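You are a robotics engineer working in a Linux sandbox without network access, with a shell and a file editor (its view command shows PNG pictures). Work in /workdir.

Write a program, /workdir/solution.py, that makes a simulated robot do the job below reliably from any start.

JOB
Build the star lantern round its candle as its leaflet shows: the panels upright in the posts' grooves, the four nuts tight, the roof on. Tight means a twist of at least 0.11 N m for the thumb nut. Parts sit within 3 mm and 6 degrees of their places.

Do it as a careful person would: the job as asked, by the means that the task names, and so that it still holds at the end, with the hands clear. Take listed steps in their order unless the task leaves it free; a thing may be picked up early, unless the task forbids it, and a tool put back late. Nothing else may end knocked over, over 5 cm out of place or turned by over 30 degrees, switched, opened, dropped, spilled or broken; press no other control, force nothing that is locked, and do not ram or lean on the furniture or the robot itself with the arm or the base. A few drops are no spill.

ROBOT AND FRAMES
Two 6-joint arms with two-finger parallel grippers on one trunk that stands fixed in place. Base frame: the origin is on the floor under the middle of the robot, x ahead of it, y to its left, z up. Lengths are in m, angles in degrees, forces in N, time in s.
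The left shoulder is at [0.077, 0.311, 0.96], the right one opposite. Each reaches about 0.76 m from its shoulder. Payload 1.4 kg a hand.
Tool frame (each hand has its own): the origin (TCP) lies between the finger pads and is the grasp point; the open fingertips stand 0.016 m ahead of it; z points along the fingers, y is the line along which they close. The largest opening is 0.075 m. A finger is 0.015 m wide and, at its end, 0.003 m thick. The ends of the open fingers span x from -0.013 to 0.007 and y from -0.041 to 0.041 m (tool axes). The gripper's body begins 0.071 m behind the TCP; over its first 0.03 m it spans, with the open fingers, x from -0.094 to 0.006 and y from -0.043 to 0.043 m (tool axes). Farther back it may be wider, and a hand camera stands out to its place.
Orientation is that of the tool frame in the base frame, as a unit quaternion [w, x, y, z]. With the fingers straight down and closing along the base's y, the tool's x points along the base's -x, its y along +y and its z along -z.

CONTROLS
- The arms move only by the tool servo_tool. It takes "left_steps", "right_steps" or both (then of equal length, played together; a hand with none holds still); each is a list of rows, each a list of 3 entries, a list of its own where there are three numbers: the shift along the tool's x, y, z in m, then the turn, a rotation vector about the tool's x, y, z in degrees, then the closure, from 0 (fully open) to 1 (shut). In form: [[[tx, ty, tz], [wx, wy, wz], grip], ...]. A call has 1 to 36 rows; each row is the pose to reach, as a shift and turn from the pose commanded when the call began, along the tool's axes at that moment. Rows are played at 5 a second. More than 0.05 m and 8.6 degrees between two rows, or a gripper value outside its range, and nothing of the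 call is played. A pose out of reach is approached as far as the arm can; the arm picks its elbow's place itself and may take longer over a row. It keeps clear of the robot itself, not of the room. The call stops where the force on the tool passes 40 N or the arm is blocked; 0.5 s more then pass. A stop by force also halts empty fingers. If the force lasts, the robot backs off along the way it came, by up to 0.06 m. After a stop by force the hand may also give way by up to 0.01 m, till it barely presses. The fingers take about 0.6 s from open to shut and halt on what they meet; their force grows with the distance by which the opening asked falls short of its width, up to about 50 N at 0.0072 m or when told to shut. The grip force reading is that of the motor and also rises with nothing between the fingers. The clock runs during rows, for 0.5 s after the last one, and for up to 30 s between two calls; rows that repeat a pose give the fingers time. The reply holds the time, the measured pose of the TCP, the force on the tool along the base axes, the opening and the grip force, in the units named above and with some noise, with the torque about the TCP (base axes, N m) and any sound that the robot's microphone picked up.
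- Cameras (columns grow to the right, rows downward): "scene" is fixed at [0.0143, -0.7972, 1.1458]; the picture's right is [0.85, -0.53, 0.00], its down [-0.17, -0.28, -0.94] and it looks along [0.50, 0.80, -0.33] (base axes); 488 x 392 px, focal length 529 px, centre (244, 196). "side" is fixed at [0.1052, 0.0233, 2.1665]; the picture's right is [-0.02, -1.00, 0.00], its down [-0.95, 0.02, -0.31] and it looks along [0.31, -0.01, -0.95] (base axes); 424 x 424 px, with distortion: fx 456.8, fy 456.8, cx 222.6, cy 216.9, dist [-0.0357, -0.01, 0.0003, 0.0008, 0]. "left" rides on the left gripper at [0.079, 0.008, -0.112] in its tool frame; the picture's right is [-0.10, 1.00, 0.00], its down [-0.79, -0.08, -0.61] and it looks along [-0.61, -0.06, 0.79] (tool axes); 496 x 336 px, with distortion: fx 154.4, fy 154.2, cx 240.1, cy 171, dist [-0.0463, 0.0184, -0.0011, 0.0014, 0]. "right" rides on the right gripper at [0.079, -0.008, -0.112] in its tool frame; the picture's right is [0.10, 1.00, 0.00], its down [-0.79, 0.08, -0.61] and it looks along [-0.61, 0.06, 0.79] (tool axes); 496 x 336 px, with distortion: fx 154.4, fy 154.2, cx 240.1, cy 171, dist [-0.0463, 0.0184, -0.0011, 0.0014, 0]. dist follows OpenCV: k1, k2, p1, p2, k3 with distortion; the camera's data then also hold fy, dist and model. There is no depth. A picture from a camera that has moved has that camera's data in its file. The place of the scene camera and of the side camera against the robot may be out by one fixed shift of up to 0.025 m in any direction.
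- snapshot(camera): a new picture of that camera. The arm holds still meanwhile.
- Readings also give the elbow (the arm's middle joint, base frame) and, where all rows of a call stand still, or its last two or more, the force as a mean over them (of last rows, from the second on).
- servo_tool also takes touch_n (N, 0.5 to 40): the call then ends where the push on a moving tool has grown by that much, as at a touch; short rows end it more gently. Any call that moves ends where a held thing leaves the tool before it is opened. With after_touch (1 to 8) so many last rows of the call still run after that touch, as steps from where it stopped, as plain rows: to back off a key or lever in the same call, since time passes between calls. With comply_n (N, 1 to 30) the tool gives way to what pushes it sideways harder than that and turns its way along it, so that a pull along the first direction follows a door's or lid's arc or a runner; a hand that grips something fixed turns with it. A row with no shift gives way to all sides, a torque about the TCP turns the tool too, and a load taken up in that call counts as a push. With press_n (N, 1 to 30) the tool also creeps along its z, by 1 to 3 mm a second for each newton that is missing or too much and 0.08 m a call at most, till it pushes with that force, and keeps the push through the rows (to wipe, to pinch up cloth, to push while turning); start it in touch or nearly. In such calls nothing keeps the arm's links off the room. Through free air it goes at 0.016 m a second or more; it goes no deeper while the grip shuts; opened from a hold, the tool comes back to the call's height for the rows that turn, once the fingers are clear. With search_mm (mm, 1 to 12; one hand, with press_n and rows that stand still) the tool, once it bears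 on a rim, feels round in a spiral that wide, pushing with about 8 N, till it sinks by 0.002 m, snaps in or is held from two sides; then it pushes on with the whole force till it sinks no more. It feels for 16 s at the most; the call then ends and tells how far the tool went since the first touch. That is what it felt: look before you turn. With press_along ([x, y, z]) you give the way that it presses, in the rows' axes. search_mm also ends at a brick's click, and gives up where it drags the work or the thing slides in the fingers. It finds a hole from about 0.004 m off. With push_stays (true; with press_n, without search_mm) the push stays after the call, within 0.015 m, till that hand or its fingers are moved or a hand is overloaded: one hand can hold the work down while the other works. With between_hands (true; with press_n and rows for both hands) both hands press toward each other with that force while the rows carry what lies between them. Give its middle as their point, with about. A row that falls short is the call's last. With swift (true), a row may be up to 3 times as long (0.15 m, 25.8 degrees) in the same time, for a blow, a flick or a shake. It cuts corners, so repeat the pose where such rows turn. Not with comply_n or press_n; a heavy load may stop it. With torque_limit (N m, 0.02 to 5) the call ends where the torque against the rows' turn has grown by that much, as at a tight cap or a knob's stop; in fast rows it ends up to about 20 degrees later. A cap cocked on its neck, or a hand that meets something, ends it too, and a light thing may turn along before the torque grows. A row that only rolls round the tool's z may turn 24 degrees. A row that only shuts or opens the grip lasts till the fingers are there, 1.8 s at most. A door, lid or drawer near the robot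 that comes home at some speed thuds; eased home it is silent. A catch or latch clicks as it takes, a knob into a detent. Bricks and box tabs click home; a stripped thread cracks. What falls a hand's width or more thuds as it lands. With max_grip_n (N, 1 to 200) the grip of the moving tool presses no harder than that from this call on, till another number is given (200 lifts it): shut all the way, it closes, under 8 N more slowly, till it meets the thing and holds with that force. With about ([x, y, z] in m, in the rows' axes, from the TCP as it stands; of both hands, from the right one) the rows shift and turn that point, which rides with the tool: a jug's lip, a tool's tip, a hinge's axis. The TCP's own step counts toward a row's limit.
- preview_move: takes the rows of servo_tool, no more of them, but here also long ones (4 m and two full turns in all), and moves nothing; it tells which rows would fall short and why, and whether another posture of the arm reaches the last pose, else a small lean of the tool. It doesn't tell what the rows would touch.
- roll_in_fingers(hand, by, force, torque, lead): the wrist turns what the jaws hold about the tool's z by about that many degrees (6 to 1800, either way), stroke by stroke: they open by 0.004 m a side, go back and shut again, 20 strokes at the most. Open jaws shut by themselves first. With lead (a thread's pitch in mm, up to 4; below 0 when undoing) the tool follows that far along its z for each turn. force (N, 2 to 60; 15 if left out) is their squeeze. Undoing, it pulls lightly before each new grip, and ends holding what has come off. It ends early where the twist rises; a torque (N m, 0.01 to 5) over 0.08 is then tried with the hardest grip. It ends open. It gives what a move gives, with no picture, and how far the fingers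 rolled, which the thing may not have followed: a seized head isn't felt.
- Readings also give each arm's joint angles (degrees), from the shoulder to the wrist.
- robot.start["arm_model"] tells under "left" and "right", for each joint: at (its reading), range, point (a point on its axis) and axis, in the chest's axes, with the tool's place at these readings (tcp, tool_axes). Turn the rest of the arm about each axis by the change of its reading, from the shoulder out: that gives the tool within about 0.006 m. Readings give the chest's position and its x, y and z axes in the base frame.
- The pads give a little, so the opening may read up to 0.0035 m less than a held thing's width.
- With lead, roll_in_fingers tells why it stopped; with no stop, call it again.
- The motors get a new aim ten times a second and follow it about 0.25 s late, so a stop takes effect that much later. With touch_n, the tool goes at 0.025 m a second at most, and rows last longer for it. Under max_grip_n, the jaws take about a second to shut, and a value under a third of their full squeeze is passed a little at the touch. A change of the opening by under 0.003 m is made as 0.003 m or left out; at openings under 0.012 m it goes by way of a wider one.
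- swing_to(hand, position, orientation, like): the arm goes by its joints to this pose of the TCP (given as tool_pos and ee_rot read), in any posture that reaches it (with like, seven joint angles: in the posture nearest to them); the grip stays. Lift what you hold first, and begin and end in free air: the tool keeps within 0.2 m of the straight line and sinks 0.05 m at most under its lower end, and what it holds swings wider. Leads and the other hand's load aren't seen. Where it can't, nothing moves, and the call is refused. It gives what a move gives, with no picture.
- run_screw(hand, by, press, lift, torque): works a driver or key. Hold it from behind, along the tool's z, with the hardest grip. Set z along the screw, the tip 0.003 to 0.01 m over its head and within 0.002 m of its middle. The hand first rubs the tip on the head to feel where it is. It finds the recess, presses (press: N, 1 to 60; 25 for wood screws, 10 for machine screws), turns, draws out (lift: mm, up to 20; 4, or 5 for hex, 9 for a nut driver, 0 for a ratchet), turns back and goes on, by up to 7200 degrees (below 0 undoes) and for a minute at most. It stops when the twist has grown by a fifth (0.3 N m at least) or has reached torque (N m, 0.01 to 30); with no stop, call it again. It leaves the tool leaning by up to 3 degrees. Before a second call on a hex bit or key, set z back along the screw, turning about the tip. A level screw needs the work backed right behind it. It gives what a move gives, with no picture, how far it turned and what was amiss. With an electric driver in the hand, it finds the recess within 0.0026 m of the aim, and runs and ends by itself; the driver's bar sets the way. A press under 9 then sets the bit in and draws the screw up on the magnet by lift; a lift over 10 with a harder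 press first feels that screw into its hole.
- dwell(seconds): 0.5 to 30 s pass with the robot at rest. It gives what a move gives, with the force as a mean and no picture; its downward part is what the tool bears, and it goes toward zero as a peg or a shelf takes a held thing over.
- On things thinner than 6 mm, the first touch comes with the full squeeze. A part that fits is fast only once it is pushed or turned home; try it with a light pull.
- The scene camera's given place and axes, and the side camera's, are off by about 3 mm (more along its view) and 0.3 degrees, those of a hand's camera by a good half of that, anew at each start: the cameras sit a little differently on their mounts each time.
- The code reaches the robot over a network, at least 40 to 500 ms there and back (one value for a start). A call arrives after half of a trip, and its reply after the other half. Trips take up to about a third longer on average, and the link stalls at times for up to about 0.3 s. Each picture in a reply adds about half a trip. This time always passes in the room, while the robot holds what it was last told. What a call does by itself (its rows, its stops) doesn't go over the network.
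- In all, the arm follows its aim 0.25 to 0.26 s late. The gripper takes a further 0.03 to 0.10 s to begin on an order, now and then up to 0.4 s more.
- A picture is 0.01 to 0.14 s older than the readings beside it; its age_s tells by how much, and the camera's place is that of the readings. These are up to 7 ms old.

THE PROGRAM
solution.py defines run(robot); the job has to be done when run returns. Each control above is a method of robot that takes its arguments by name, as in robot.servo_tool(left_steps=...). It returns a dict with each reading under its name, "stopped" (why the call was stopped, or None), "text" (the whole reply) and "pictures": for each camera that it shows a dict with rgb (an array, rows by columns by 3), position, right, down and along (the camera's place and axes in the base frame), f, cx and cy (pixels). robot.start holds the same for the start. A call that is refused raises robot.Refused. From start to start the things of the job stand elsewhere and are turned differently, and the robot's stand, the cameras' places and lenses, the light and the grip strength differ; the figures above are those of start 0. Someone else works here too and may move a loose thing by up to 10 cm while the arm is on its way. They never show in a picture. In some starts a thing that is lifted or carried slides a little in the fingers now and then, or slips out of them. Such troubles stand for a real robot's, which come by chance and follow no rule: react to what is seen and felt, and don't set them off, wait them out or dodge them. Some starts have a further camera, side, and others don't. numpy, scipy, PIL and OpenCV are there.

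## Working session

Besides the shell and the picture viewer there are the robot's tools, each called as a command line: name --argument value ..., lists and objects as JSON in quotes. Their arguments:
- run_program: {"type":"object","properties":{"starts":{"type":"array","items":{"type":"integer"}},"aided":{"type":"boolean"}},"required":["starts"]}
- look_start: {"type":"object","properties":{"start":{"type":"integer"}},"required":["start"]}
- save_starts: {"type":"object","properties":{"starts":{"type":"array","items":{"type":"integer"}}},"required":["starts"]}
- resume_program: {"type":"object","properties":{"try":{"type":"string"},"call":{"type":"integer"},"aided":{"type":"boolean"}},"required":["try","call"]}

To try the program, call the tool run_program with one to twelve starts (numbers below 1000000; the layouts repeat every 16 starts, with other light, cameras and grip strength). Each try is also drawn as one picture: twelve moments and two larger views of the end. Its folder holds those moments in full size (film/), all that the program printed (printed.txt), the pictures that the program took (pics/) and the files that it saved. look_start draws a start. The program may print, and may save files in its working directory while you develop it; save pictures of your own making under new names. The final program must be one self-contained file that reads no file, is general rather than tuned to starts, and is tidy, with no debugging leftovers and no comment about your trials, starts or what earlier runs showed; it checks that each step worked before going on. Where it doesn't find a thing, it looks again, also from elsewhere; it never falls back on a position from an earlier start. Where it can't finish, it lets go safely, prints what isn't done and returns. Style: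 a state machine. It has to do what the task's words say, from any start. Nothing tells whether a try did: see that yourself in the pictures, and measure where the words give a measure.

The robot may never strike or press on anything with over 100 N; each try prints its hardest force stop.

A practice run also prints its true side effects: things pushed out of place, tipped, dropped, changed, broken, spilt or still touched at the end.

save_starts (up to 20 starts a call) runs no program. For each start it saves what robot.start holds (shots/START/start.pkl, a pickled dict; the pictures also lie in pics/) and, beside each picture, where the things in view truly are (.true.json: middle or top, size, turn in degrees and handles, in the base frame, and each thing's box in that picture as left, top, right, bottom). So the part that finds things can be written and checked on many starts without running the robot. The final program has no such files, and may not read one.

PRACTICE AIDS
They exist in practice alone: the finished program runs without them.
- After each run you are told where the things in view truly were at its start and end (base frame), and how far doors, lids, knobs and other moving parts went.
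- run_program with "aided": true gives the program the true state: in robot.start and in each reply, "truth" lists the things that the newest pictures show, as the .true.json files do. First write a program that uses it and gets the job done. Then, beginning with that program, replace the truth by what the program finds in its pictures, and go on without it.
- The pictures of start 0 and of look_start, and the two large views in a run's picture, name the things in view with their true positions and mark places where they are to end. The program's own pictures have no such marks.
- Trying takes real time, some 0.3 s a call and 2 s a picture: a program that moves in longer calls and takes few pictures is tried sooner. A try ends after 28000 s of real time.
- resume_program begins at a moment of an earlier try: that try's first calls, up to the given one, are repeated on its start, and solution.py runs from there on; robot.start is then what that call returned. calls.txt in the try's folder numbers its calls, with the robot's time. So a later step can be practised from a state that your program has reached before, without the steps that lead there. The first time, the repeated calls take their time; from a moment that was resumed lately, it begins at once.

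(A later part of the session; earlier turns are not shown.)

```bash
cd /workdir && cat src/d_view.py
```

```text
# ---------------------------------------------------------------- pictures

# Colours are log(red / green), log(blue / green) and log(green), less those of the mat.
# Per tone one row or more: the first two, their change with the third, their spreads
# and correlation, then the third and its spread.
TONES = (
    (TEAL, 0.000, 0.000, -0.025, 0.017, 0.035, 0.030, -0.3, -0.05, 0.30),
    (BROWN, 0.550, -0.326, 0.039, -0.065, 0.060, 0.075, -0.7, -0.68, 0.30),
    (BRASS, 0.358, -0.650, -0.091, 0.450, 0.110, 0.210, -0.7, -0.35, 0.42),
    (BRASS, 0.539, -2.413, -0.202, -0.777, 0.060, 0.186, 0.0, -1.36, 0.34),
    (BRASS, 0.266, -1.063, -0.349, 0.062, 0.148, 0.265, -0.4, -1.02, 0.35),
    (WOOD, 0.336, -0.264, -0.045, 0.073, 0.035, 0.040, -0.6, 0.00, 0.32),
    (BLUE, -0.181, 0.600, -0.059, 0.037, 0.080, 0.130, -0.5, -0.93, 0.32),
    (WAX, 0.250, -0.165, 0.001, 0.070, 0.028, 0.030, -0.6, 0.31, 0.30),
    (RED, 0.880, 0.020, -0.177, 0.049, 0.150, 0.050, -0.2, -0.75, 0.35),
    (TABLE, 0.338, -0.226, -0.048, 0.060, 0.022, 0.028, -0.4, 0.29, 0.26),
    (GREY, 0.186, 0.059, -0.044, 0.033, 0.045, 0.045, -0.2, -0.90, 0.55))


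def log_colours(rgb):
    logs = np.log(cv2.GaussianBlur(rgb.astype(np.float32), (0, 0), 0.6) + 6)
    return np.dstack([logs[..., 0] - logs[..., 1], logs[..., 2] - logs[..., 1], logs[..., 1]])


def mat_colour(colours):
    """The mat is the least red of the bright things that are not blue."""
    some, mat = colours[::3, ::3].reshape(-1, 3), np.array([-0.175, -0.08, 4.75], np.float32)
    some = some[(some[:, 2] > 3.7) & (np.abs(some[:, 1] - mat[1]) < 0.25)]
    if len(some) > 400:
        mat = np.median(some[np.argsort(some[:, 0])[:400]], axis=0)
    for window in ((0.06, 0.06, 0.9), (0.04, 0.04, 0.6), (0.03, 0.03, 0.45)):
        near = some[(np.abs(some - mat) < window).all(1)]
        if len(near) > 30:
            mat = np.median(near, axis=0)
    return mat


def tone_chances(colours):
    """For each tone a map of the chance that a pixel shows it, from 0 to 255."""
    red, blue, light = np.moveaxis(colours, 2, 0).copy()
    odds = np.zeros((GREY + 1, *red.shape), np.float32)
    for tone, u, v, du, dv, su, sv, r, level, sl in TONES:
        a, b = (red - u - du * light) / su, (blue - v - dv * light) / sv
        off = (a * a - 2 * r * a * b + b * b) / (1 - r * r) + ((light - level) / sl) ** 2
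        odds[tone] += (1 + off / 12) ** -7.5 / (su * sv * sl * (1 - r * r) ** 0.5)
    chances = odds / (odds.sum(0) + 1)
    chances[WOOD] += 0.6 * chances[TABLE] + 0.4 * chances[WAX]
    return np.round(np.minimum(chances, 1) * 255).astype(np.uint8)


class View:
    """One picture, with its camera's pose T and the posed shapes of the robot that may hide things."""

    def __init__(self, picture, arm=None, stance=()):
        self.arm, self.stance = arm, stance
        self.rgb = np.ascontiguousarray(picture["rgb"])
        self.size = np.array(self.rgb.shape[1::-1])
        self.focal = np.array([picture["f"], picture.get("fy", picture["f"])])
        self.centre = np.array([picture["cx"], picture["cy"]]) - 0.5
        self.dist = np.array(picture.get("dist", np.zeros(5)), float)
        colours, mat_colours = log_colours(self.rgb), arm.mat_colours if arm else []
        mat_colours.append(mat_colour(colours))
        self.image, self.chances = self.rgb.astype(np.float32), tone_chances(colours - np.median(mat_colours, axis=0))
        self.T = self.reading = camera_pose(picture)
        self.screens = []

    @property
    def eye(self):
        return self.T[:3, 3]

    def chance(self, tone, uv):
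        return pixels(self.chances[tone], uv) / np.float32(255)

    def project(self, points):
        """The points' pixels, and which of them lie within the picture."""
        P = (points - self.eye) @ self.T[:3, :3]
        z = np.maximum(P[..., 2], 1e-3)
        x, y = np.clip(P[..., 0] / z, -3, 3), np.clip(P[..., 1] / z, -3, 3)
        k1, k2, p1, p2, k3 = self.dist
        r2 = x * x + y * y
        near = np.minimum(r2, 4)
        radial = 1 + near * (k1 + near * (k2 + near * k3))
        uv = np.stack([x * radial + 2 * p1 * x * y + p2 * (r2 + 2 * x * x),
                       y * radial + p1 * (r2 + 2 * y * y) + 2 * p2 * x * y], -1) * self.focal + self.centre
        return uv, (P[..., 2] > 0.02) & (r2 < 3.5) & ((uv > 2) & (uv < self.size - 3)).all(-1)

    def open_part(self, screens, level, step=2):
        """A map of where the camera sees down to the given level past all screens."""
        u, v = np.meshgrid(*(np.arange(0, n, step) + (step - 1) / 2 for n in self.size))
        K = np.array([[self.focal[0], 0, self.centre[0]], [0, self.focal[1], self.centre[1]], [0, 0, 1]])
        rays = cv2.undistortPoints(np.c_[u.ravel(), v.ravel()][:, None], K, self.dist)[:, 0]
        rays = np.c_[rays, np.ones(len(rays))] @ self.T[:3, :3].T
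        points = self.eye + rays * ((self.eye[2] - level) / np.maximum(-rays[:, 2:], 0.2))
        free = in_sight(self.eye, points, screens).reshape(u.shape).astype(np.float32)
        return cv2.resize(free, None, fx=step, fy=step)[:self.size[1], :self.size[0]]


def pixels(image, uv):
    uv = uv.astype(np.float32)
    flat = uv.reshape(len(uv), -1, 2)
    values = cv2.remap(image, flat[..., 0], flat[..., 1], cv2.INTER_LINEAR, borderMode=cv2.BORDER_REPLICATE)
    return values.reshape(uv.shape[:-1] + image.shape[2:])


def in_sight(eye, points, screens):
    """Which points are not hidden from eye. A screen is a shape, its pose and a margin."""
    free = np.ones(len(points), bool)
    rays = points - eye
    lengths = np.linalg.norm(rays, axis=1)
    for shape, T, grow in screens:
        centre, radius = apply(T, shape.centre) - eye, shape.radius + 2 * abs(grow)
        along = rays @ centre / lengths
        near = free & (centre @ centre - along ** 2 < radius ** 2) & (along > -radius) & (along - radius < lengths)
        if near.any():
            back = inv(T)
            free[near] = ~shape.blocks(apply(back, eye), apply(back, points[near]), grow)
    return free


class Outline:
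    """Points on the visible edges of a posed shape, and where the picture shows these edges."""

    def __init__(self, view, shape, T, screens, reach):
        eye = apply(inv(T), view.eye)
        rays = eye - (shape.a + shape.b) / 2
        one, other = (rays * shape.one_face).sum(1) > 0, (rays * shape.other_face).sum(1) > 0
        rim = one != other
        shown = np.nonzero(np.where(shape.smooth | (reach > 4), rim, one | other))[0]
        run, rays = shape.b[shown] - shape.a[shown], rays[shown]
        length = np.linalg.norm(np.cross(run, rays), axis=1) / (rays * rays).sum(1) * view.focal[0]
        count = np.clip(np.round(length / 2.5 + 0.3), 0, 60).astype(int)
        edge = np.repeat(shown, count)
        part = (np.arange(len(edge)) - np.repeat(np.cumsum(count) - count, count) + 0.5) / np.repeat(count, count)
        points = apply(T, shape.a[edge] + part[:, None] * (shape.b[edge] - shape.a[edge]))
        uv, good = view.project(points)
        good[good] = in_sight(view.eye, points[good], screens + [(shape, T, -0.4 * MM)])
        edge, self.points, self.uv = edge[good], points[good], uv[good]
        self.rim, self.tone = rim[edge], shape.tone[edge]
        if len(edge) < 4:
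            self.points, self.rim, self.shift, self.strength = self.points[:0], self.rim[:0], np.zeros(0), np.zeros(0)
            return
        moves = (view.project(self.points[:, None] + 1e-5 * np.eye(3))[0] - self.uv[:, None]) / 1e-5
        self.along = unit(np.einsum("nk,nkd->nd", (shape.b[edge] - shape.a[edge]) @ T[:3, :3].T, moves))
        self.across = self.along[:, ::-1] * [-1, 1]
        slope = np.einsum("nkd,nd->nk", moves, self.across)
        outward = (shape.one_face[edge] + shape.other_face[edge]) @ T[:3, :3].T
        flip = np.where((slope * outward).sum(1) < 0, -1, 1)[:, None]
        self.across, slope = self.across * flip, slope * flip
        self.slopes = np.c_[slope, np.cross(self.points, slope)]
        self.shift, self.strength = (self.by_tone if reach > 4 else self.by_contrast)(view, reach)

    def __len__(self):
        return len(self.points)

    def profiles(self, view, steps):
        uv = self.uv[:, None] + steps[:, None] * self.across[:, None]
        chance = np.zeros(uv.shape[:2])
        for tone in np.unique(self.tone):
            chance[self.tone == tone] = view.chance(tone, uv[self.tone == tone])
        return uv, chance

    def by_tone(self, view, reach):
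        """Where the shape's tone ends, seen from inside."""
        width = int(np.clip(reach / 2, 3, 8))
        steps = np.arange(-int(reach) - width, int(reach) + width) + 0.5
        total = np.pad(np.cumsum(self.profiles(view, steps)[1], axis=1), ((0, 0), (1, 0)))
        drop = (2 * total[:, width:-width] - total[:, :-2 * width] - total[:, 2 * width:]) / width
        places = np.arange(-int(reach), int(reach) + 1)
        best = (drop * np.exp(-0.5 * (places / reach) ** 2)).argmax(1)
        return places[best].astype(float), np.clip(drop[np.arange(len(best)), best] * 1.5, 0, 1) ** 2

    def by_contrast(self, view, reach):
        """The likeliest step of colour across each edge, to a fraction of a pixel."""
        steps = np.arange(-np.ceil(reach) - 2, np.ceil(reach) + 2.1, 0.5)
        uv, chance = self.profiles(view, steps)
        colour = sum(pixels(view.image, uv + k * self.along[:, None]) for k in (-1, 0, 1)) / 3
        step = colour[:, 5:-1] - colour[:, 1:-5]
        step -= 0.6 * self.rim[:, None, None] * step.mean(2, keepdims=True)
        step = np.linalg.norm(step, axis=2)
        gate = np.where(self.rim[:, None], 0.15 + 0.85 * chance[:, :-8] * (1 - 0.6 * chance[:, 8:]), 0.5)
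        before, here, after, places = step[:, :-2], step[:, 1:-1], step[:, 2:], steps[4:-4]
        strength = ((here >= after) & (here > before)) * gate * here ** 2 / (here ** 2 + 12 ** 2)
        best = (strength * np.sqrt(here) * np.exp(-0.5 * (places / reach) ** 2)).argmax(1)
        at = np.arange(len(best)), best
        bend = np.minimum(before[at] - 2 * here[at] + after[at], -1e-6)
        return places[best] + np.clip(0.25 * (before[at] - after[at]) / bend, -0.5, 0.5), strength[at]

    def evidence(self, twist, tolerance):
        """Information matrix and vector about the shape's twist against the camera.

        Points that miss by more than tolerance pixels after the given twist count little,
        and the points of one outline are not independent: more of them add less and less,
        and the light may widen or shift it as a whole.
        """
        miss = self.shift - self.slopes @ twist
        weight = self.strength / (1 + (miss / tolerance) ** 2) ** 2
        weight = weight / (1 + weight.sum() / 50) / (0.6 * tolerance) ** 2
        columns = np.c_[self.slopes, self.shift, 0.35 * self.rim, 0.1 * self.across]
        A = columns.T @ (columns * weight[:, None])
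        A = A[:6, :7] - A[:6, 7:] @ np.linalg.solve(A[7:, 7:] + np.eye(3), A[7:, :7])
        return A[:, :6], A[:, 6]

    def support(self):
        """For each point how well the picture bears it out, from 0 to 1."""
        return self.strength * np.exp(-0.5 * (self.shift / 0.6) ** 2)


def spread(shift, turn, height=None, lean=None):
    """Standard deviations of a nudge from mm and degrees; height and lean default to shift and turn."""
    height, lean = shift if height is None else height, turn if lean is None else lean
    return np.r_[np.array([shift, shift, height]) * MM, np.array([lean, lean, turn]) * DEG]


# How a part may be pushed about where it lies, and how far its edges are sought, in pixels.
PUSH, REACHES = spread(5, 6, 0.1, 0.1), (14, 9, 6, 3.5, 2, 1.5)


def refine(views, shape, T, screens, deviations, reaches, axes=np.eye(3)):
    """Draws a shape's pose to the edges in the views. The deviations of its middle are along the axes."""
    for reach in reaches:
        middle = pose(apply(T, shape.centre), axes)
        J = twists(middle) @ spun(axes) * deviations
        outlines = [o for o in (Outline(view, shape, T, view.screens + screens, reach) for view in views) if len(o)]
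        step = np.zeros(6)
        for ease in (2.5, 1.0) if outlines else ():
            A, b = map(sum, zip(*(o.evidence(J @ step, ease * (0.4 + 0.2 * reach)) for o in outlines)))
            step = np.linalg.solve(J.T @ A @ J + np.eye(6), J.T @ b)
        T = middle @ nudged(np.eye(4), step * deviations) @ inv(middle) @ T
    return T


Merit = collections.namedtuple("Merit", "total edges tones area")


def merit(views, shape, T, screens):
    """How well views bear a pose out: a sum to compare poses by, the shares of its rim and its tone, and its area."""
    total = rim = borne = area = matched = 0.0
    for view in views:
        outline = Outline(view, shape, T, view.screens + screens, 1.5)
        support = outline.support()
        seen, share = tone_match(view, shape, T, view.screens + screens)
        total += (support - np.where(outline.rim, 0.3, 0.15)).sum() + seen * (share - 0.5) / 12
        rim, borne = rim + outline.rim.sum(), borne + support[outline.rim].sum()
        area, matched = area + seen, matched + seen * share
    return Merit(total, borne / (rim + 10), matched / (area + 30), area)


def visible_skin(view, shape, T, screens):
    """The points on a posed shape's faces that a view shows, with their tones and their areas in pixels."""
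    points, normals = apply(T, shape.skin[:, :3]), shape.skin[:, 3:6] @ T[:3, :3].T
    rays = view.eye - points
    area = (rays * normals).sum(1) / np.linalg.norm(rays, axis=1) ** 3 * shape.patch * view.focal[0] ** 2
    good = view.project(points)[1] & (area > 0)
    good[good] = in_sight(view.eye, points[good], screens + [(shape, T, -0.4 * MM)])
    return points[good], shape.skin[good, 6].astype(int), area[good]


def tone_match(view, shape, T, screens):
    """The visible area of a posed shape in pixels, and the share of it that has the shape's tones."""
    points, tones, area = visible_skin(view, shape, T, screens)
    uv = view.project(points)[0]
    matched = sum(area[tones == tone] @ view.chance(tone, uv[tones == tone]) for tone in np.unique(tones))
    return area.sum(), matched / max(area.sum(), 1e-9)


def hunt(views, shape, T, screens, half):
    """The best pose of a shape that has been pushed from T by up to half, and turned by up to 45 degrees."""
    steps = np.arange(-half, half + MM, 8 * MM)
    shifts, tried = np.array([(x, y, 0) for x in steps for y in steps]), []
    masks = [view.open_part(view.screens, T[2, 3] + 0.05) for view in views]
    for turn in range(-40, 41, 10):
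        turned, score = T @ pose(R=rot_z(turn * DEG)), np.zeros(len(shifts))
        for view, mask in zip(views, masks):
            points, tones, area = visible_skin(view, shape, turned, [])
            for tone in np.unique(tones):
                uv, good = view.project(points[tones == tone] + shifts[:, None])
                score += (good * pixels(mask, uv) * (view.chance(tone, uv) - 0.35)) @ area[tones == tone]
        tried.append((score.max(), shifted(turned, shifts[score.argmax()])))
    tried.sort(key=lambda entry: -entry[0])
    found = [refine(views, shape, start, screens, PUSH, REACHES) for _, start in tried[:4]]
    return max(found, key=lambda T: merit(views, shape, T, screens).total)


def groove_votes(view, T, screens):
    """For each side of a post, how strongly a view speaks for a groove in it: as a stripe, and as a notch in the top."""
    votes, light = np.zeros(4), np.log(view.image.sum(2) + 20)
    screens = view.screens + screens + [(SHAPES["post"], T, 0)]
    across, high = np.meshgrid(np.linspace(-6, 6, 17), np.linspace(6, 80, 20))
    for k in range(4):
        side = T @ pose(R=rot_z(k * np.pi / 2))
        points = apply(side, np.stack([np.full(high.shape, 10.2), across, high], -1) * MM)
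        uv, good = view.project(points)
        uv = uv[(good & in_sight(view.eye, points.reshape(-1, 3), screens).reshape(high.shape)).all(1)]
        if len(uv) >= 4:
            width = abs(unit(uv[-1, 8] - uv[0, 8])[::-1] * [1, -1] @ (uv[:, -1] - uv[:, 0]).mean(0))
            rows = pixels(light, uv)
            profile = np.median(rows - rows[:, [0, 1, -2, -1]].mean(1, keepdims=True), axis=0)
            dark, bright = sorted([profile[:2].mean(), profile[-2:].mean()])
            stripe = max(profile[3:-3].max() - bright, dark - profile[3:-3].min()) > 0.07
            votes[k] += (3 if stripe else -3) if width > 5.5 else 1.5 * stripe
        points = apply(side, np.array([(7.4, -6, 85.3), (7.4, 0, 85.3), (7.4, 6, 85.3), (2.4, 0, 85.3)]) * MM)
        uv, good = view.project(points)
        span = uv[2] - uv[0]
        size = min(0.42 * norm(span), abs(unit(span)[::-1] * [1, -1] @ (uv[3] - uv[1])))
        if size > 2 and good.all() and in_sight(view.eye, points, screens).all():
            one, notch, other = pixels(light, uv[:3])
            votes[k] += 2 if max(min(one, other) - notch, notch - max(one, other)) > 0.13 else -1
    return votes
```

```bash
cd /workdir && sed -n 1,400p src/j_job.py
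```

```text
# ---------------------------------------------------------------- the job

STEPS = ("cup", "candle", "post", "panel", "frame", "nut", "roof")
SQUEEZE = {"base": 200, "cup": 15, "candle": 15, "post": 25, "panel": 25, "frame": 40, "nut": 40, "roof": 40}
# The height over its seat, in mm, up to which a part is seen as home.
HOME = {"cup": 2.2, "candle": 2.5, "post": 2.0, "panel": 3.5, "frame": 2.2, "roof": 2.2}
PRESS_SPOTS = {"candle": [(11, 0, 40)], "panel": [(0, 0, 80)], "roof": [(0, 0, 44)],
               "frame": [(x, y, FRAME_HEIGHT) for x, y in circle(ROD, n=4)]}
NUT_TRAVEL = SEATING["nut"][0] - (FRAME_FLOOR + FRAME_HEIGHT) * MM
NUT_GRIP = tool_pose((0, 0, 19 * MM - NUT_TRAVEL), 0, 0) @ pose((MM, 0, 0))
LEAD = 0.7 * MM / (2 * np.pi)
# The twist to read off a tight nut, in N m, once or as a mean. These leave room for the joints' friction.
TIGHT, STEADY_TIGHT = 0.26, 0.2
TABLE_WINDOW = np.array([(-0.212, -0.56), (0.18, 0.56)])
MOST_SETBACKS, MOST_PLANS, AWKWARD = 10, 18, 5
ASIDES = (-5, 20, 40, 60, 80)

# How a part may creep or slide between the pads, and how it may be pushed about where it lies.
CREEP = np.r_[np.array([1, 0.05, 1]) * MM, np.array([0.1, 2, 0.05]) * DEG]
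SLIDE = np.r_[np.array([5, 0.1, 5]) * MM, np.array([0.3, 8, 0.2]) * DEG]

# The right arm's first looks: a point on the mat in mm, the tool's tilt, side lean and roll, the camera's height.
FIRST_LOOKS = ((-130, -110, 0, 0, 0, 0.97), (-120, -330, -5, 0, 0, 0.96), (-20, -330, 15, 0, 80, 0.97),
               (40, -260, 20, 0, 0, 0.96), (-20, -200, 15, 0, -80, 0.96), (40, -40, 20, 0, 0, 0.96),
               (-60, -20, 10, 15, 50, 0.95), (-100, -200, 10, -15, -40, 0.95))
SEARCH_SPOTS = np.array([(x, y) for y in (440, -440, 260, -260, 90, -90) for x in (90, -110)]) * MM


def give(thing, deviations):
    """The roof, which is held by its round knob, may also spin."""
    return np.r_[deviations[:3], np.full(3, deviations[4])] if thing.kind == "roof" else deviations


def landmarks(shape, T):
    return apply(T, shape.tips[::max(len(shape.tips) // 8, 1)])


class Job:
    """The state machine. Each state is a method that returns the name of the next one."""

    def __init__(self, robot):
        self.world = World(robot.start)
        self.rig = Rig(robot, self.world)
        self.thing = self.move = self.site = None
        self.setbacks, self.in_the_way, self.quitting = collections.Counter(), [], False

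    def step(self, state):
        """Runs one state. A setback leads to recover, and too many of them to the end."""
        try:
            return getattr(self, state)()
        except Exception as trouble:
            print(f"setback in {state}: {trouble}")
        if self.quitting:
            return {"finish": None, "let_go": "finish"}.get(state, "let_go")
        self.setbacks[self.thing] += 1
        self.quitting = self.setbacks[self.thing] > MOST_SETBACKS
        return "survey" if state == "survey" and not self.quitting else "recover"

    # ---- moving about and looking

    def go_back(self, arm, busy=(), asides=ASIDES):
        """Takes an arm up and back, and as far aside as it takes to keep clear of the posed shapes in busy."""
        for margin, aside in itertools.product((MARGIN, NARROW_MARGIN), asides):
            q = PARKED + np.array([arm.side * aside, -0.3 * max(aside, 0), 0, 0, 0, 0]) * DEG
            with contextlib.suppress(FellShort):
                if (all(gap_between(*body, *part, 0.05) >= 0.05 for body in busy for part in arm.bodies(q))
                        and self.rig.travel(arm, q, margin)):
                    return True
        return False

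    def park(self, arm, busy=(), asides=ASIDES):
        """Sends an arm back. If it finds no way, the other one goes first."""
        if not self.go_back(arm, busy, asides):
            self.go_back(self.world.other(arm))
            if not self.go_back(arm, busy, asides):
                raise Trouble(f"the {arm.name} arm finds no way back")

    def reach(self, arm, T, later=()):
        """Takes an arm to a pose. The other one gives way, also for the poses that come later."""
        other, qs = self.world.other(arm), [self.rig.posture(arm, each) for each in (T, *later)]
        busy = [body for q in qs for body in arm.bodies(q)]
        near = any(gap_between(*body, *part, 0.04) < 0.04 for body in busy for part in other.bodies())
        with contextlib.suppress(FellShort):
            if not near and self.rig.travel(arm, qs[0]):
                return
        busy += arm.bodies(np.r_[qs[0][0], PARKED[1:]])
        self.park(other, busy)
        with contextlib.suppress(FellShort):
            if self.rig.travel(arm, qs[0]):
                return
        self.park(other, busy, (60, 80, 40))
        if not (self.rig.travel(arm, qs[0]) or self.rig.travel(arm, qs[0], NARROW_MARGIN)):
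            raise Trouble("there is no free way")

    def ready_fingers(self, arm, opening):
        """Sets the opening of the empty hand, in a place where its fingers have room for that."""
        space = Space(self.world, arm, alone=True)
        gaps = [space.gaps(arm.bodies(arm.q, each)[:1], 0.01).min() for each in np.linspace(arm.opening, opening, 6)]
        if min(gaps) < min(gaps[0] - MM, 0.008):
            self.park(arm)
        self.rig.fingers(arm, opening)

    def gaze(self, arm, points, before=(), busy=(), distance=0.16):
        """Turns an arm's camera to the points, and tells whether it could."""
        for q in itertools.islice(viewpoints(self.world, arm, points, before, busy, distance), 5):
            with contextlib.suppress(FellShort):
                if self.rig.travel(arm, q):
                    return True
        return False

    def views_of(self, points, count, distance, before=()):
        """Pictures of the points from so many new sides, taken by the nearer empty hand."""
        middle, views = np.mean(points, axis=0), []
        arm = min(self.world.arms, key=lambda arm: norm(arm.shoulder[:3, 3] - middle) + bool(arm.width))
        other = self.world.other(arm)
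        if min(shape.distance(apply(inv(T), points)).min() for shape, T in other.bodies()) < 0.13:
            self.park(other)
        for _ in range(count):
            if self.gaze(arm, points, [view.eye for view in [*before, *views]], distance=distance):
                views += self.rig.look(arm)
            else:
                self.park(other)
        return views

    def confirm(self, thing, views, deviations=PUSH):
        """Makes sure that a part is where it was, or near there."""
        found = self.world.follow(thing, views, deviations)
        if found.edges < (0.15 if thing is self.world.base or found.tones > 0.7 else 0.24) * found.area / (found.area + 350):
            self.world.lose(thing)
            raise Trouble(f"the {thing.kind} is not where it was")

    def watch(self, *eyes):
        """Looks, and follows the held part if it has slid in the fingers."""
        views = self.rig.look(*eyes)
        self.world.follow(self.thing, views, give(self.thing, SLIDE))
        return views

    def spot(self, thing, views, window):
        """Looks for a missing part in the views. The base is sought with what has been built on it."""
        world, shape = self.world, thing.last_figure
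        if shape in (None, thing.shape):
            return Finder(world, views).find([thing], *window, max(1.0 - 0.1 * thing.searches, 0.7))
        start = world.mat.T @ pose([*window.mean(0), thing.last_seen[2, 3]], thing.last_seen[:3, :3])
        T = hunt(views, shape, start, world.screens(), 0.12)
        if merit(views, shape, T, world.screens()).edges > 0.2:
            world.put(thing, T, FLAT)

    def seek(self, thing):
        """Looks for a missing part round where it was last seen, then all over the table."""
        world, spots, views, before = self.world, list(SEARCH_SPOTS), [], thing.last_seen
        if before is not None:
            place = apply(before, thing.shape.centre)[:2]
            spots = [np.clip(place, *TABLE_WINDOW)] + sorted(spots, key=lambda spot: norm(spot - place))
        thing.searches += 1
        world.veils = [block_shape((-215, -560, -9), (180, 560, (thing.last_figure or thing.shape).high[2] / MM), 200)]
        try:
            for spot in spots:
                points = apply(world.mat.T, np.c_[spot + np.array(circle(0.05, n=6)), np.full(6, 0.02)])
                views = views[-6:] + self.views_of(points, 2 if views else 3, 0.19)
                self.spot(thing, views, np.clip([spot - 0.15, spot + 0.15], *TABLE_WINDOW))
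                if thing.known:
                    break
            else:
                raise Trouble(f"a {thing.kind} is nowhere to be seen")
        finally:
            world.veils = []
        if thing is world.base and before is not None:
            quarters = np.round(wrap(yaw_of(before) - yaw_of(thing.local)) / (np.pi / 2))
            thing.local = thing.local @ pose(R=rot_z(quarters * np.pi / 2))

    def sight_in_seat(self, views, highest):
        """Looks for the part in its seat, or up to a height over it, and tells whether it is there."""
        world, thing, goal = self.world, self.thing, self.move.goal
        poses = [shifted(goal.T, UP * high) for high in np.arange(-self.run_down(), highest, 1.5 * MM)]
        merits = [merit(views, thing.shape, T, world.screens(thing)) for T in poses]
        best = max(range(len(poses)), key=lambda k: merits[k].total * (1 if k else 1.1))
        if merits[best].edges < 0.12 or merits[best].edges + merits[best].tones < 0.65:
            return False
        world.put(thing, poses[best], spread(0.7, 2, 1, 1.5))
        world.hand_over(thing, goal.carrier)
        thing.seat = goal.seat
        world.observe(views, 3)
        return True

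    # ---- states: finding and choosing

    def orient(self):
        """Finds the mat in the first pictures, or else from where the hands park."""
        world, rig, pictures = self.world, self.rig, self.rig.robot.start["pictures"]
        views = [world.view(pictures[arm.name], arm) for arm in world.arms]
        views += [View(picture) for name, picture in pictures.items() if name not in HANDS]
        for swing in (0, 15, -15, None):
            T = find_mat(views)
            if T is not None:
                world.put(world.mat, T, MAT_DOUBT)
                return "survey"
            for arm in world.arms * (swing is not None):
                rig.play(arm, rig.glide(arm, arm.q, PARKED + np.array([swing, 0, 0, -25, 0, 0]) * DEG))
                views.append(rig.snap(arm))
        print("not done: everything, since the mat is nowhere to be seen")
        return None

    def survey(self):
        """Looks over the mat with both hands, learns the arms' errors, and finds the parts."""
        world, rig = self.world, self.rig
        views = [rig.snap(arm) for arm in world.arms]
        self.park(world.arms[0])
        for arm in world.arms[::-1]:
            for x, y, tilt, side, roll, height in FIRST_LOOKS:
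                point = apply(world.mat.T, np.array([x, -arm.side * y, 0]) * MM)
                heading = np.arctan2(*(point - arm.shoulder[:3, 3])[1::-1])
                for more in range(0, 40, 5):
                    R = (rot_z(heading) @ rot_y(np.pi - (tilt + more) * DEG)
                         @ rot_x(-arm.side * side * DEG) @ rot_z(-arm.side * roll * DEG))
                    ray, mount = R @ [-0.3, 0, 0.95], R @ arm.mount[:3, 3]
                    q = arm.solve(pose(point - (point[2] - mount[2] - height) / ray[2] * ray - mount, R))
                    if not np.isnan(q[0]) and Space(world, arm).gap(q, 0.03) > 0.029 and rig.travel(arm, q):
                        views.append(rig.snap(arm))
                        break
            self.park(arm)
        world.fit_mounts(views)
        world.calibrate(views, 40)
        large = ("panel", "frame", "roof", "base")
        for kinds in (large, ("post", "candle", "cup", "nut") + large):
            for kind in kinds:
                missing = [thing for thing in world.things if thing.kind == kind and not thing.known]
                if missing:
                    Finder(world, views[2:]).find(missing, *TABLE_WINDOW, 0.9)
            world.calibrate(views, 6)
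        return "choose"

    def choose(self):
        """Picks the next part: first what it takes to get the base within reach, then by the leaflet."""
        world, self.move = self.world, None
        undone = [thing for thing in world.things[1:] if thing is not world.base and not thing.done]
        if self.quitting or not undone:
            return "finish"
        for self.thing in [world.base] + undone:
            if self.thing.local is None and (self.thing is world.base or not self.thing.searches):
                return "search"
        self.site, self.in_the_way = None, []
        if not any(post.done for post in world.parts("post")) and world.base.plans < 3:
            self.site, self.in_the_way = work_spot(world)
        if self.site:
            self.thing = (self.in_the_way + [world.base])[0]
        else:
            kind = min((thing.kind for thing in undone), key=STEPS.index)
            self.thing = min((thing for thing in undone if thing.kind == kind), key=lambda thing: (
                thing.seat is None, not thing.known,
                thing.known and norm(thing.middle - world.arms[0].shoulder[:3, 3]) + self.setbacks[thing] // 2))
        if self.thing.seat is not None:
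            self.move = self.thing.move
            return "check"
        return "inspect" if self.thing.known else "search"

    def search(self):
        """Looks for a missing part: in its seat if it was last seen there, else on the table."""
        world, thing, move = self.world, self.thing, self.thing.move
        taken = [None] + [other.seat for other in world.parts(thing.kind)]
        if (move and move.goal.seat not in taken and move.goal.carrier.known
                and norm((world.mat.T @ thing.last_seen - move.goal.T)[:2, 3]) < 0.05):
            self.move = move
            if self.sight_in_seat(self.views_of(landmarks(thing.shape, move.goal.T), 2, 0.14), move.goal.entry + 2 * MM):
                return "check"
        self.seek(thing)
        return "choose"

    def inspect(self):
        """Looks at the part from two sides or more, and settles how it lies."""
        world, thing = self.world, self.thing
        points = landmarks(thing.shape, thing.T)
        views = self.views_of(points, 2, 0.14)
        if thing.kind in ("post", "cup", "nut") and thing.carrier is world.mat:
            world.lose(thing)
            middle = apply(thing.last_seen, thing.shape.centre)[:2]
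            Finder(world, views).find([thing], middle - 0.02, middle + 0.02, 0.7)
            if not thing.known:
                raise Trouble(f"the {thing.kind} is not where it was")
        else:
            self.confirm(thing, views)
        more = views
        while thing.kind == "post" and more:
            world.read_grooves(thing, more)
            sure = np.abs(thing.votes[:2] - thing.votes[2:]).min() >= 5
            more = [] if sure or len(views) > 4 else self.views_of(points, 1, 0.13, views)
            views = views + more
        return "plan"

    def choices(self, seated):
        """Sets of goals for the part, best first: its seats, then places from where there may be a way to them."""
        world, thing = self.world, self.thing
        if thing is world.base:
            yield [Goal(world.mat, self.site.local @ pose(R=rot_z(k * np.pi / 2))) for k in range(4)]
            return
        if seated and thing not in self.in_the_way:
            yield seats(world, thing.kind)
        if thing.held:
            yield [goal for goal in (self.move.goal, self.move.source) if goal.seat is None]
        turns = [rest for rest, _ in RESTS[thing.kind][thing.kind == "panel":]]
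        if thing.kind in LEANS and tilt_of(thing.T) > 45 * DEG:
            turns.insert(1, rot_x(LEANS[thing.kind] * DEG))
        if thing.kind in LEANS and tilt_of(thing.T) > 150 * DEG:
            turns.insert(3, rot_x(110 * DEG))
        if thing.held:
            turns.append((inv(world.mat.T) @ thing.T)[:3, :3])
        for R, arm in itertools.product(turns, world.arms[:1 + thing.held]):
            yield rests(world, thing, R, (self.site or world.base).local, arm)

    def plan(self):
        """Plans the part's move. If its way to the seat is awkward, it is first put down in a better place."""
        thing = self.thing
        thing.plans += 1
        if thing.plans > MOST_PLANS:
            return "finish"
        for lenient in (False, True)[thing.plans > 3:]:
            moves = filter(None, (plan_move(self.world, thing, goals, lenient) for goals in self.choices(True) if goals))
            move = next(moves, None)
            if move and move.goal.entry and move.cost > AWKWARD and thing.kind in LEANS and thing.plans == 1:
                move = min([move, *itertools.islice(moves, 1)], key=lambda move: (tilt_of(move.goal.T) > 0.1, move.cost))
            if move:
                self.move = thing.move = move
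                return "take"
        raise Trouble(f"no way to move the {thing.kind}")

    # ---- states: moving a part

    def take(self):
        """Brings the hand round the part by sight, and grips it."""
        world, rig, move = self.world, self.rig, self.move
        arm, thing = move.arm, move.thing
        T = thing.T @ move.taken
        self.ready_fingers(arm, move.opening)
        self.reach(arm, shifted(T, -T[:3, 2] * BACK), [T])
        views = rig.look(arm)
        self.confirm(thing, views)
        if norm(thing.middle - apply(move.source.T, thing.shape.centre)) > 5 * MM:
            return "choose"
        if thing.kind == "post" and world.read_grooves(thing, views):
            return "plan"
        move.near = True
        if move.opening - move.width < 8 * MM:
            self.steer(arm, lambda: thing.T @ move.taken @ pose((0, 0, -0.018)), 0.6 * MM)
        self.steer(arm, lambda: thing.T @ move.taken, 1.5 * MM)
        if thing.kind == "panel" and tilt_of(thing.T) > 60 * DEG:
            rig.line(arm, shifted(thing.T @ move.taken, 4 * MM * arm.downward() - 2 * MM * UP), UPRIGHT)
        self.pinch(SQUEEZE[thing.kind])
        world.hand_over(thing, arm)
        pinch, narrow = apply(thing.local, apply(move.held, move.pinch)), move.width < 0.05
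        turn = rot_log(move.held[:3, :3].T @ thing.local[:3, :3].T) * [1, 0, narrow]
        thing.local = pose(pinch * [1, 0, 1], rot_exp(turn)) @ shifted(thing.local, -pinch)
        world.forget(thing.states, np.zeros(6))
        world.loosen(thing, np.r_[np.array([1, 0.3, 1]) * MM, np.array([0.3, 3, 0.2 if narrow else 2]) * DEG], pinch)
        return "lift"

    def pinch(self, force):
        """Shuts the fingers, and makes sure by their opening that the part is between them."""
        move = self.move
        self.rig.grip(move.arm, force)
        if abs(move.arm.width - move.width) > min(4 * MM, 0.6 * move.width):
            self.world.lose(move.thing)
            raise Trouble(f"the {move.thing.kind} is not in the fingers")

    def lift(self):
        """Lifts the part, and learns how far its weight draws the arm down."""
        rig, move, arm = self.rig, self.move, self.move.arm
        lifted = shifted(arm.tool(), UP * move.lift)
        move.ceiling = lifted[2, 3]
        rig.line(arm, shifted(lifted, 4 * MM * UP), step=4 * MM)
        for _ in range(4):
            rig.line(arm, lifted, UPRIGHT)
            rig.weigh(arm, UPRIGHT, 0.8)
            if arm.tool()[2, 3] > lifted[2, 3] - 6 * MM:
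                self.watch(arm)
                return "redirect" if self.slid_too_far() else "carry"
        rig.line(arm, shifted(lifted, -UP * move.lift))
        self.world.lose(move.thing)
        raise Trouble(f"the {move.thing.kind} does not come up")

    def steer(self, arm, target, tolerance):
        """Brings the empty hand, by sight, to a pose that follows what it sees."""
        for _ in range(3):
            self.rig.line(arm, target(), GENTLE)
            self.rig.look(arm)
            if (np.abs((inv(target()) @ arm.tool())[:3, 3]) < [1.5 * MM, tolerance, 1.5 * MM]).all():
                return

    def holding(self, high):
        """The tool's pose that has the part by so much over its goal."""
        return shifted(self.move.goal.T, UP * high) @ inv(self.thing.local)

    def height(self):
        return (self.thing.T - self.move.goal.T)[2, 3]

    def slid_too_far(self):
        """Whether the part has slid so far in the fingers that the plan for putting it down no longer holds."""
        move = self.move
        slide = offset(move.held, inv(self.thing.local))
        if norm(slide[:3]) < 3 * MM and norm(slide[3:]) < 5 * DEG:
```

```bash
cd /workdir && sed -n 400,762p src/j_job.py
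```

```text
        if norm(slide[:3]) < 3 * MM and norm(slide[3:]) < 5 * DEG:
            return False
        move.held = inv(self.thing.local)
        space = Space(self.world, move.arm, [self.thing], alone=True)
        return norm(slide[3:]) > 15 * DEG or np.isinf(move.rate_placing(space))

    def keep_hold(self):
        self.move.lenient = True
        if self.slid_too_far():
            raise Trouble(f"the {self.thing.kind} has slid in the fingers")

    def redirect(self):
        """Finds a goal for the part as it now lies in the fingers."""
        move = self.move
        move.thing.plans += 1
        seated = not move.given_up and move.thing.plans <= MOST_PLANS
        for goals in itertools.chain(self.choices(seated), [[move.source]]):
            if plan_placing(move, [goal for goal in goals if goal not in move.given_up]):
                return "carry"
        raise Trouble(f"there is no place for the {self.thing.kind}")

    def carry(self):
        move = self.move
        self.reach(move.arm, self.holding(move.goal.rise), [self.holding(move.stop)])
        move.ceiling = move.arm.tool()[2, 3]
        return "align" if move.goal.entry else "put"

    def put(self):
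        """Sets the part down on the mat."""
        self.watch(self.move.arm)
        self.keep_hold()
        self.rig.line(self.move.arm, self.holding(self.move.stop - MM), GENTLE, 3 * MM)
        return "release"

    def observers(self):
        """Brings the free hand's camera to the mouth of the seat. Returns the arms that see it.

        It shuns the side of the holding hand's own camera, and those from which a panel shows only its edge.
        """
        move, goal, other = self.move, self.move.goal, self.world.other(self.move.arm)
        foot = move.thing.shape.tips[move.thing.shape.tips[:, 2] < 2 * MM]
        points = apply(shifted(goal.T, UP * (goal.entry + 4 * MM)), foot[::max(len(foot) // 6, 1)])
        busy = [body for high in (goal.entry + 4 * MM, move.stop, goal.rise)
                for body in move.arm.bodies(self.rig.posture(move.arm, self.holding(high)))]
        shunned = [(self.holding(goal.entry) @ move.arm.eye())[:3, 3]]
        if move.thing.kind == "panel":
            shunned += list(apply(goal.T, np.array([(-0.14, 0, 0.19), (0.14, 0, 0.19)])))
        return [move.arm] + [other] * self.gaze(other, points, shunned, busy, 0.14 + 0.01 * self.setbacks[move.thing])

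    def align(self):
        """Steers the part to just over the mouth of its seat, by sight."""
        world, rig, move, goal = self.world, self.rig, self.move, self.move.goal
        arm, thing, high = move.arm, move.thing, goal.entry + 6 * MM
        move.eyes = self.observers()
        world.loosen(thing, give(thing, CREEP), move.pinch)
        views = self.watch(*move.eyes)
        if goal.seat is not None:
            self.confirm(world.base, views)
        if thing.kind == "post" and world.read_grooves(thing, views):
            return "redirect"
        if self.slid_too_far():
            return "redirect"
        if norm((thing.T - goal.T)[:2, 3]) > 0.025:
            raise Trouble(f"the {thing.kind} is not over its seat")
        if goal.rise > goal.entry + 30 * MM:
            rig.line(arm, self.holding(goal.entry + 20 * MM), step=7 * MM)
            self.watch(*move.eyes)
        shake, tolerance = FULL, (0.6 if thing.kind in ("panel", "nut", "frame") else 0.9) * MM
        for attempt in range(6):
            self.keep_hold()
            T = self.holding(high)
            if shake is UPRIGHT:
                q = np.where(UPRIGHT > 0, rig.posture(arm, T), rig.commanded(arm))
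                T = arm.tool(q + arm.errors[PLAY] * LASTING)
            rig.line(arm, T, shake)
            rig.weigh(arm, shake, 1 / (attempt + 2))
            self.watch(*move.eyes)
            miss = offset(shifted(goal.T, UP * high), thing.T)
            ahead, aside = (rot_z(-arm.q[0]) @ miss[:3])[:2]
            shake = UPRIGHT if abs(aside) < 0.8 * tolerance and norm(miss[3:]) < 0.8 * DEG else FULL
            if shake is UPRIGHT and np.hypot(ahead, aside) < tolerance * (1 + attempt / 4):
                break
        if norm(miss[:2]) > 4 * MM:
            raise Trouble(f"the {thing.kind} does not come to rest over its seat")
        return "insert"

    def sink(self, low, enough, radii, rim=np.inf):
        """Lets the part down towards the height low till it is below enough: straight, or in circles of the radii in mm.

        At the height rim there is an edge that it may catch on.
        """
        world, rig, move = self.world, self.rig, self.move
        for attempt, radius in enumerate(radii):
            self.keep_hold()
            high = self.height()
            outside = high > rim - 1.2 * MM
            if radius:
                if attempt and outside:
                    rig.line(move.arm, self.holding(high + 3 * MM))
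                rig.stir(move.arm, self.holding(min(high, rim)), radius * MM, np.clip(min(high, rim) - low, 0, 9 * MM))
            else:
                rig.line(move.arm, self.holding(low), UPRIGHT if outside else GENTLE, 4 * MM, fade=outside or low < 0)
            world.loosen(world.base, spread(0.7, 0.7, 0, 0))
            world.loosen(move.thing, give(move.thing, CREEP / 2), move.pinch)
            self.watch(*move.eyes)
            if self.height() < enough + 0.3 * MM * attempt:
                return
        raise Trouble(f"the {move.thing.kind} does not go in")

    def insert(self):
        """Slides the part into its seat, and makes sure by the depth that it went in."""
        move, kind, entry = self.move, self.thing.kind, self.move.goal.entry
        if entry > 10 * MM:
            self.sink(entry - 7 * MM, entry - 3.8 * MM, (0, 1.0, 1.6, 2.4) if kind == "panel" else (1.2, 2.0, 2.8), entry)
            last = max(move.stop, 7 * MM)
            for low in np.linspace(entry - 7 * MM, last, int(max(entry - last - 10 * MM, 0) / 0.045 + 1.99))[1:]:
                self.sink(low, low + 6 * MM, (0, 1.2, 0, 2.0, 0))
        rim = (PLATE - SOCKET_FLOOR) * MM if kind == "post" else entry
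        if rim < 10 * MM:
            self.sink(-2.5 * MM, (2.0 if kind in ("nut", "roof") else 1.2) * MM, (1.2, 2.0, 2.8, 1.6), rim)
        elif not move.stop:
            self.sink(-2.5 * MM, (HOME[kind] - 0.3) * MM, (0, 1.2, 2.0))
        return "release"

    def open_hand(self, opening):
        """Takes the strain off the arm, and opens its fingers."""
        arm = self.move.arm
        if arm.width:
            arm.droop, arm.width = np.zeros(6), 0.0
            self.rig.play(arm, [arm.q])
        self.rig.fingers(arm, opening)
        self.rig.steady(arm)

    def release(self):
        """Lets go and draws back. A panel that was held by its edges slides down the last part of its grooves."""
        world, rig, move = self.world, self.rig, self.move
        arm, thing = move.arm, move.thing
        world.hand_over(thing, move.goal.carrier)
        self.open_hand(move.parting)
        thing.seat = move.goal.seat
        world.loosen(thing, spread(1, 2, 1 if thing.seat is None else 2, 2))
        rig.line(arm, shifted(rig.aimed(arm), move.retreat), step=7 * MM)
        move.near = False
        if move.stop:
            world.lose(thing)
        views = rig.look(*world.arms)
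        if move.stop and not self.sight_in_seat(views, move.stop + 8 * MM):
            raise Trouble(f"the {thing.kind} is not in its seat")
        if thing.seat is not None and thing.kind != "nut":
            self.confirm(thing, views, spread(2, 3, 5, 3))
        return "choose" if thing.seat is None else "check"

    def check(self):
        """Judges by the last look whether the part has come home."""
        thing, move = self.thing, self.move
        miss = offset(move.goal.T, thing.T)
        if thing.kind == "nut":
            return "mount"
        if norm(miss[:2]) < 3 * MM and miss[2] < (HOME[thing.kind] + 1.5 * move.pressed) * MM and tilt_of(thing.T) < 5 * DEG:
            thing.done = True
            return "choose"
        if thing.kind in PRESS_SPOTS and not move.pressed:
            return "press"
        thing.seat = None
        raise Trouble(f"the {thing.kind} has not come home")

    def press(self):
        """Pushes a part that stands too high down with the tips of the shut fingers."""
        world, rig, thing = self.world, self.rig, self.thing
        self.move.pressed, depth = True, max(self.height(), 0)
        point = max(apply(thing.T, np.array(PRESS_SPOTS[thing.kind]) * MM), key=lambda point: point[2])
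        found = plan_press(world, thing, point, depth)
        if found:
            arm, T = found
            self.ready_fingers(arm, 0)
            self.reach(arm, shifted(T, 0.025 * UP), [T])
            self.steer(arm, lambda: shifted(T, 5 * MM * UP), 1.5 * MM)
            rig.line(arm, shifted(T, -UP * depth + 6 * MM * arm.downward()), GENTLE, 3 * MM)
            rig.line(arm, shifted(T, 0.04 * UP), step=7 * MM)
            world.lose(thing)
            if not self.sight_in_seat(rig.look(*world.arms), depth + 5 * MM):
                raise Trouble(f"the {thing.kind} is not in its seat")
        return "check"

    # ---- states: the nuts

    def round_nut(self, arm):
        """The tool's poses round the rod, by the hand's roll from its middle; a growing roll does the nut up."""
        T = self.move.goal.T
        heading = np.arctan2(*(T[:3, 3] - arm.shoulder[:3, 3])[1::-1])
        middle = yaw_of(tool_pose(T[:3, 3], heading, 0) @ inv(T @ NUT_GRIP))
        return lambda roll: T @ pose(R=rot_z(middle - roll)) @ NUT_GRIP

    def free_rolls(self, arm):
        """The ends of the widest range of roll over which a hand can go round the nut."""
        path, space = self.round_nut(arm), Space(self.world, arm, [self.thing], alone=True)

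        def free(roll):
            q = arm.solve(path(roll))
            return strain(q) < 1.2 and space.gaps(arm.bodies(q, self.move.parting), 3 * MM).min() > MM

        runs = [list(run) for fine, run in itertools.groupby(np.arange(-132, 133, 6) * DEG, free) if fine]
        widest = max(runs, key=len, default=[0.0])
        return widest[0], widest[-1]

    def run_down(self):
        """How far the nut has run down its thread, going by its turns."""
        return min(self.move.turned * LEAD, NUT_TRAVEL)

    def mount(self):
        """Picks the hand that has the most room to turn the nut, and sends the other one away."""
        move = self.move
        move.parting, move.retreat = move.opened(5 * MM), 0.04 * UP
        move.arm = max(self.world.arms, key=lambda arm: np.ptp(self.free_rolls(arm)))
        self.park(self.world.other(move.arm))
        return "screw"

    def come_round_nut(self, force):
        """Takes the open hand back to the start of a stroke, looks and grips. Returns the stroke's path and its ends."""
        world, rig, move = self.world, self.rig, self.move
        arm, nut = move.arm, move.thing
        (first, last), path = self.free_rolls(arm), self.round_nut(arm)
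        if last - first < 35 * DEG:
            raise Trouble("there is no room to turn the nut")
        nut.local = shifted(move.goal.local, -UP * self.run_down())
        world.forget(nut.states, spread(0.3, 0, 1, 0.5))
        now = yaw_of(path(0) @ inv(rig.aimed(arm)))
        if move.near and norm((path(now) - arm.tool())[:3, 3]) < 0.015:
            rig.turn(arm, path, now, first, 22 * DEG)
        else:
            self.ready_fingers(arm, move.parting)
            self.reach(arm, shifted(path(first), 0.03 * UP), [path(roll) for roll in np.linspace(first, last, 5)])
            world.loosen(world.base, spread(1, 1, 0, 0))
            self.confirm(world.base, rig.look(arm))
            move.near = True
            rig.line(arm, self.round_nut(arm)(first), GENTLE)
        world.loosen(world.base, spread(1.5, 1.5, 0, 0))
        self.confirm(world.base, rig.look(arm))
        path = self.round_nut(arm)
        if norm((path(first) - arm.tool())[:2, 3]) > 2 * MM:
            rig.line(arm, path(first), GENTLE)
        self.pinch(force)
        return path, first, last

    def screw(self):
        """One stroke with a light grip. It bears down, so that the lantern stays where it is."""
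        rig, move, arm = self.rig, self.move, self.move.arm
        path, first, last = self.come_round_nut(12)
        down = 8 * MM * arm.downward()
        rig.line(arm, shifted(path(first), down))
        try:
            rig.turn(arm, lambda roll: shifted(path(roll), down), first, last, 14 * DEG, torque_limit=0.1)
            stiff = False
        except Stopped:
            stiff = True
        move.turned += yaw_of(path((first + last) / 2) @ inv(arm.tool())) + (last - first) / 2
        self.open_hand(move.parting)
        return "tighten" if stiff or move.turned * LEAD > 1.03 * NUT_TRAVEL else "screw"

    def tighten(self):
        """Turns on in small steps with the hardest grip, pressing the lantern on the mat, till the twist is enough.

        The pads slip round the nut until they bear on its flats, so a slack start tells nothing.
        """
        rig, move, arm = self.rig, self.move, self.move.arm
        path, first, last = self.come_round_nut(200)
        roll, depth, twists, tight = first, 16 * MM, [0.0] * 3, False
        rig.line(arm, shifted(path(roll), depth * arm.downward()))
        while roll < min(first + (100 if max(twists[-3:]) > 0.1 else 55) * DEG, last):
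            roll += np.clip(10 * (TIGHT + 0.04 - twists[-1]), 1, 2.5) * DEG
            depth = min(depth + 2 * MM * (twists[-1] > 0.15), 24 * MM)
            twists.append(rig.twist(arm, shifted(path(roll), depth * arm.downward())))
            tight = tight or twists[-1] >= TIGHT or np.mean(twists[-4:]) >= STEADY_TIGHT
            gives_way = twists[-1] < 0.14
            if twists[-1] >= TIGHT or tight and (gives_way or np.mean(twists[-6:]) > STEADY_TIGHT):
                break
        self.open_hand(move.parting)
        self.trace_spin(roll - first)
        if not tight:
            move.slack_tries += 1
            if move.slack_tries > 6:
                raise Trouble("the nut does not get tight")
            return "screw"
        if self.run_down() < NUT_TRAVEL / 2 and self.height() > -NUT_TRAVEL / 2:
            raise Trouble("the nut sticks before it is down")
        move.thing.done = True
        rig.line(arm, shifted(rig.aimed(arm), move.retreat), step=7 * MM)
        return "choose"

    def trace_spin(self, most):
        """The lantern may have spun round with the nut, by up to so much. Finds out how far."""
        world, base, axis = self.world, self.world.base, self.move.goal.T[:3, 3]
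        views, shape, screens = [self.rig.snap(self.move.arm)], world.figure(base), world.screens(*world.riders(base))
        poses = [refine(views, shape, pose(axis, rot_z(-spin)) @ shifted(base.T, -axis), screens, PUSH, REACHES[1:])
                 for spin in np.arange(0, most + 3 * DEG, 6 * DEG)]
        base.local = inv(base.parent()) @ max(poses, key=lambda T: merit(views, shape, T, screens).total)
        world.loosen(base, spread(2, 2, 0, 0))
        world.observe(views, 3)

    # ---- states: setbacks and the end

    def recover(self):
        """Gets clear after a setback, and finds out how things stand."""
        world, rig, move, thing = self.world, self.rig, self.move, self.thing
        world.loosen(world.mat, spread(2, 0.4, 0, 0))
        if move is None:
            return "choose"
        arm = move.arm
        if move.near and world.base.known and thing is not world.base:
            world.loosen(world.base, spread(2, 2, 0, 0))
        if thing.held and arm.holds:
            if self.quitting or self.setbacks[thing] % {"cup": 1, "nut": 1, "panel": np.inf}.get(thing.kind, 3) == 0:
                move.given_up.append(move.goal)
            ceiling, move.ceiling = move.ceiling, 0.0
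            if ceiling:
                rig.withdraw(arm, UP * max(ceiling - arm.tool()[2, 3], 0.015))
            if not world.base.known:
                self.seek(world.base)
            world.loosen(thing, give(thing, 2 * CREEP), move.pinch)
            self.watch(arm)
            with contextlib.suppress(Trouble):
                self.park(world.other(arm))
            return "redirect"
        if thing.seat is None:
            thing.shunned.append((move.source.T @ move.taken)[:3, :3])
        if move.near:
            if not (thing.seat is not None and move.turned):
                world.lose(thing)
            at_source = norm((move.source.T @ move.taken - arm.tool())[:3, 3]) < 0.03
            self.open_hand(move.opening if at_source else move.parting)
            move.near = False
            rig.withdraw(arm, -BACK * arm.tool()[:3, 2] if at_source else move.retreat)
        return "choose"

    def let_go(self):
        """Lets a part that cannot be put back down on whatever lies under it."""
        for arm in self.world.arms:
            for thing in [thing for thing in self.world.parts() if thing.carrier is arm]:
                drop = apply(thing.T, thing.shape.tips)[:, 2].min() - self.world.mat.T[2, 3]
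                with contextlib.suppress(Trouble):
                    self.rig.line(arm, shifted(arm.tool(), -UP * drop), touch_n=5)
                self.world.hand_over(thing, self.world.mat)
            if arm.width:
                self.rig.fingers(arm, min(arm.width + 0.012, 0.075))
                self.rig.line(arm, shifted(arm.tool(), 0.04 * UP))
        return "finish"

    def finish(self):
        """Tells what is not done, and takes the hands away."""
        undone = collections.Counter(thing.kind for thing in self.world.things[2:] if not thing.done)
        print("not done: " + ", ".join(f"{undone[kind]} {kind}" for kind in STEPS if undone[kind]) if undone
              else "the lantern is built")
        self.quitting = True
        for arm in self.world.arms:
            with contextlib.suppress(Trouble):
                self.park(arm)
        return None


def run(robot):
    job, state = Job(robot), "orient"
    while state:
        state = job.step(state)
```

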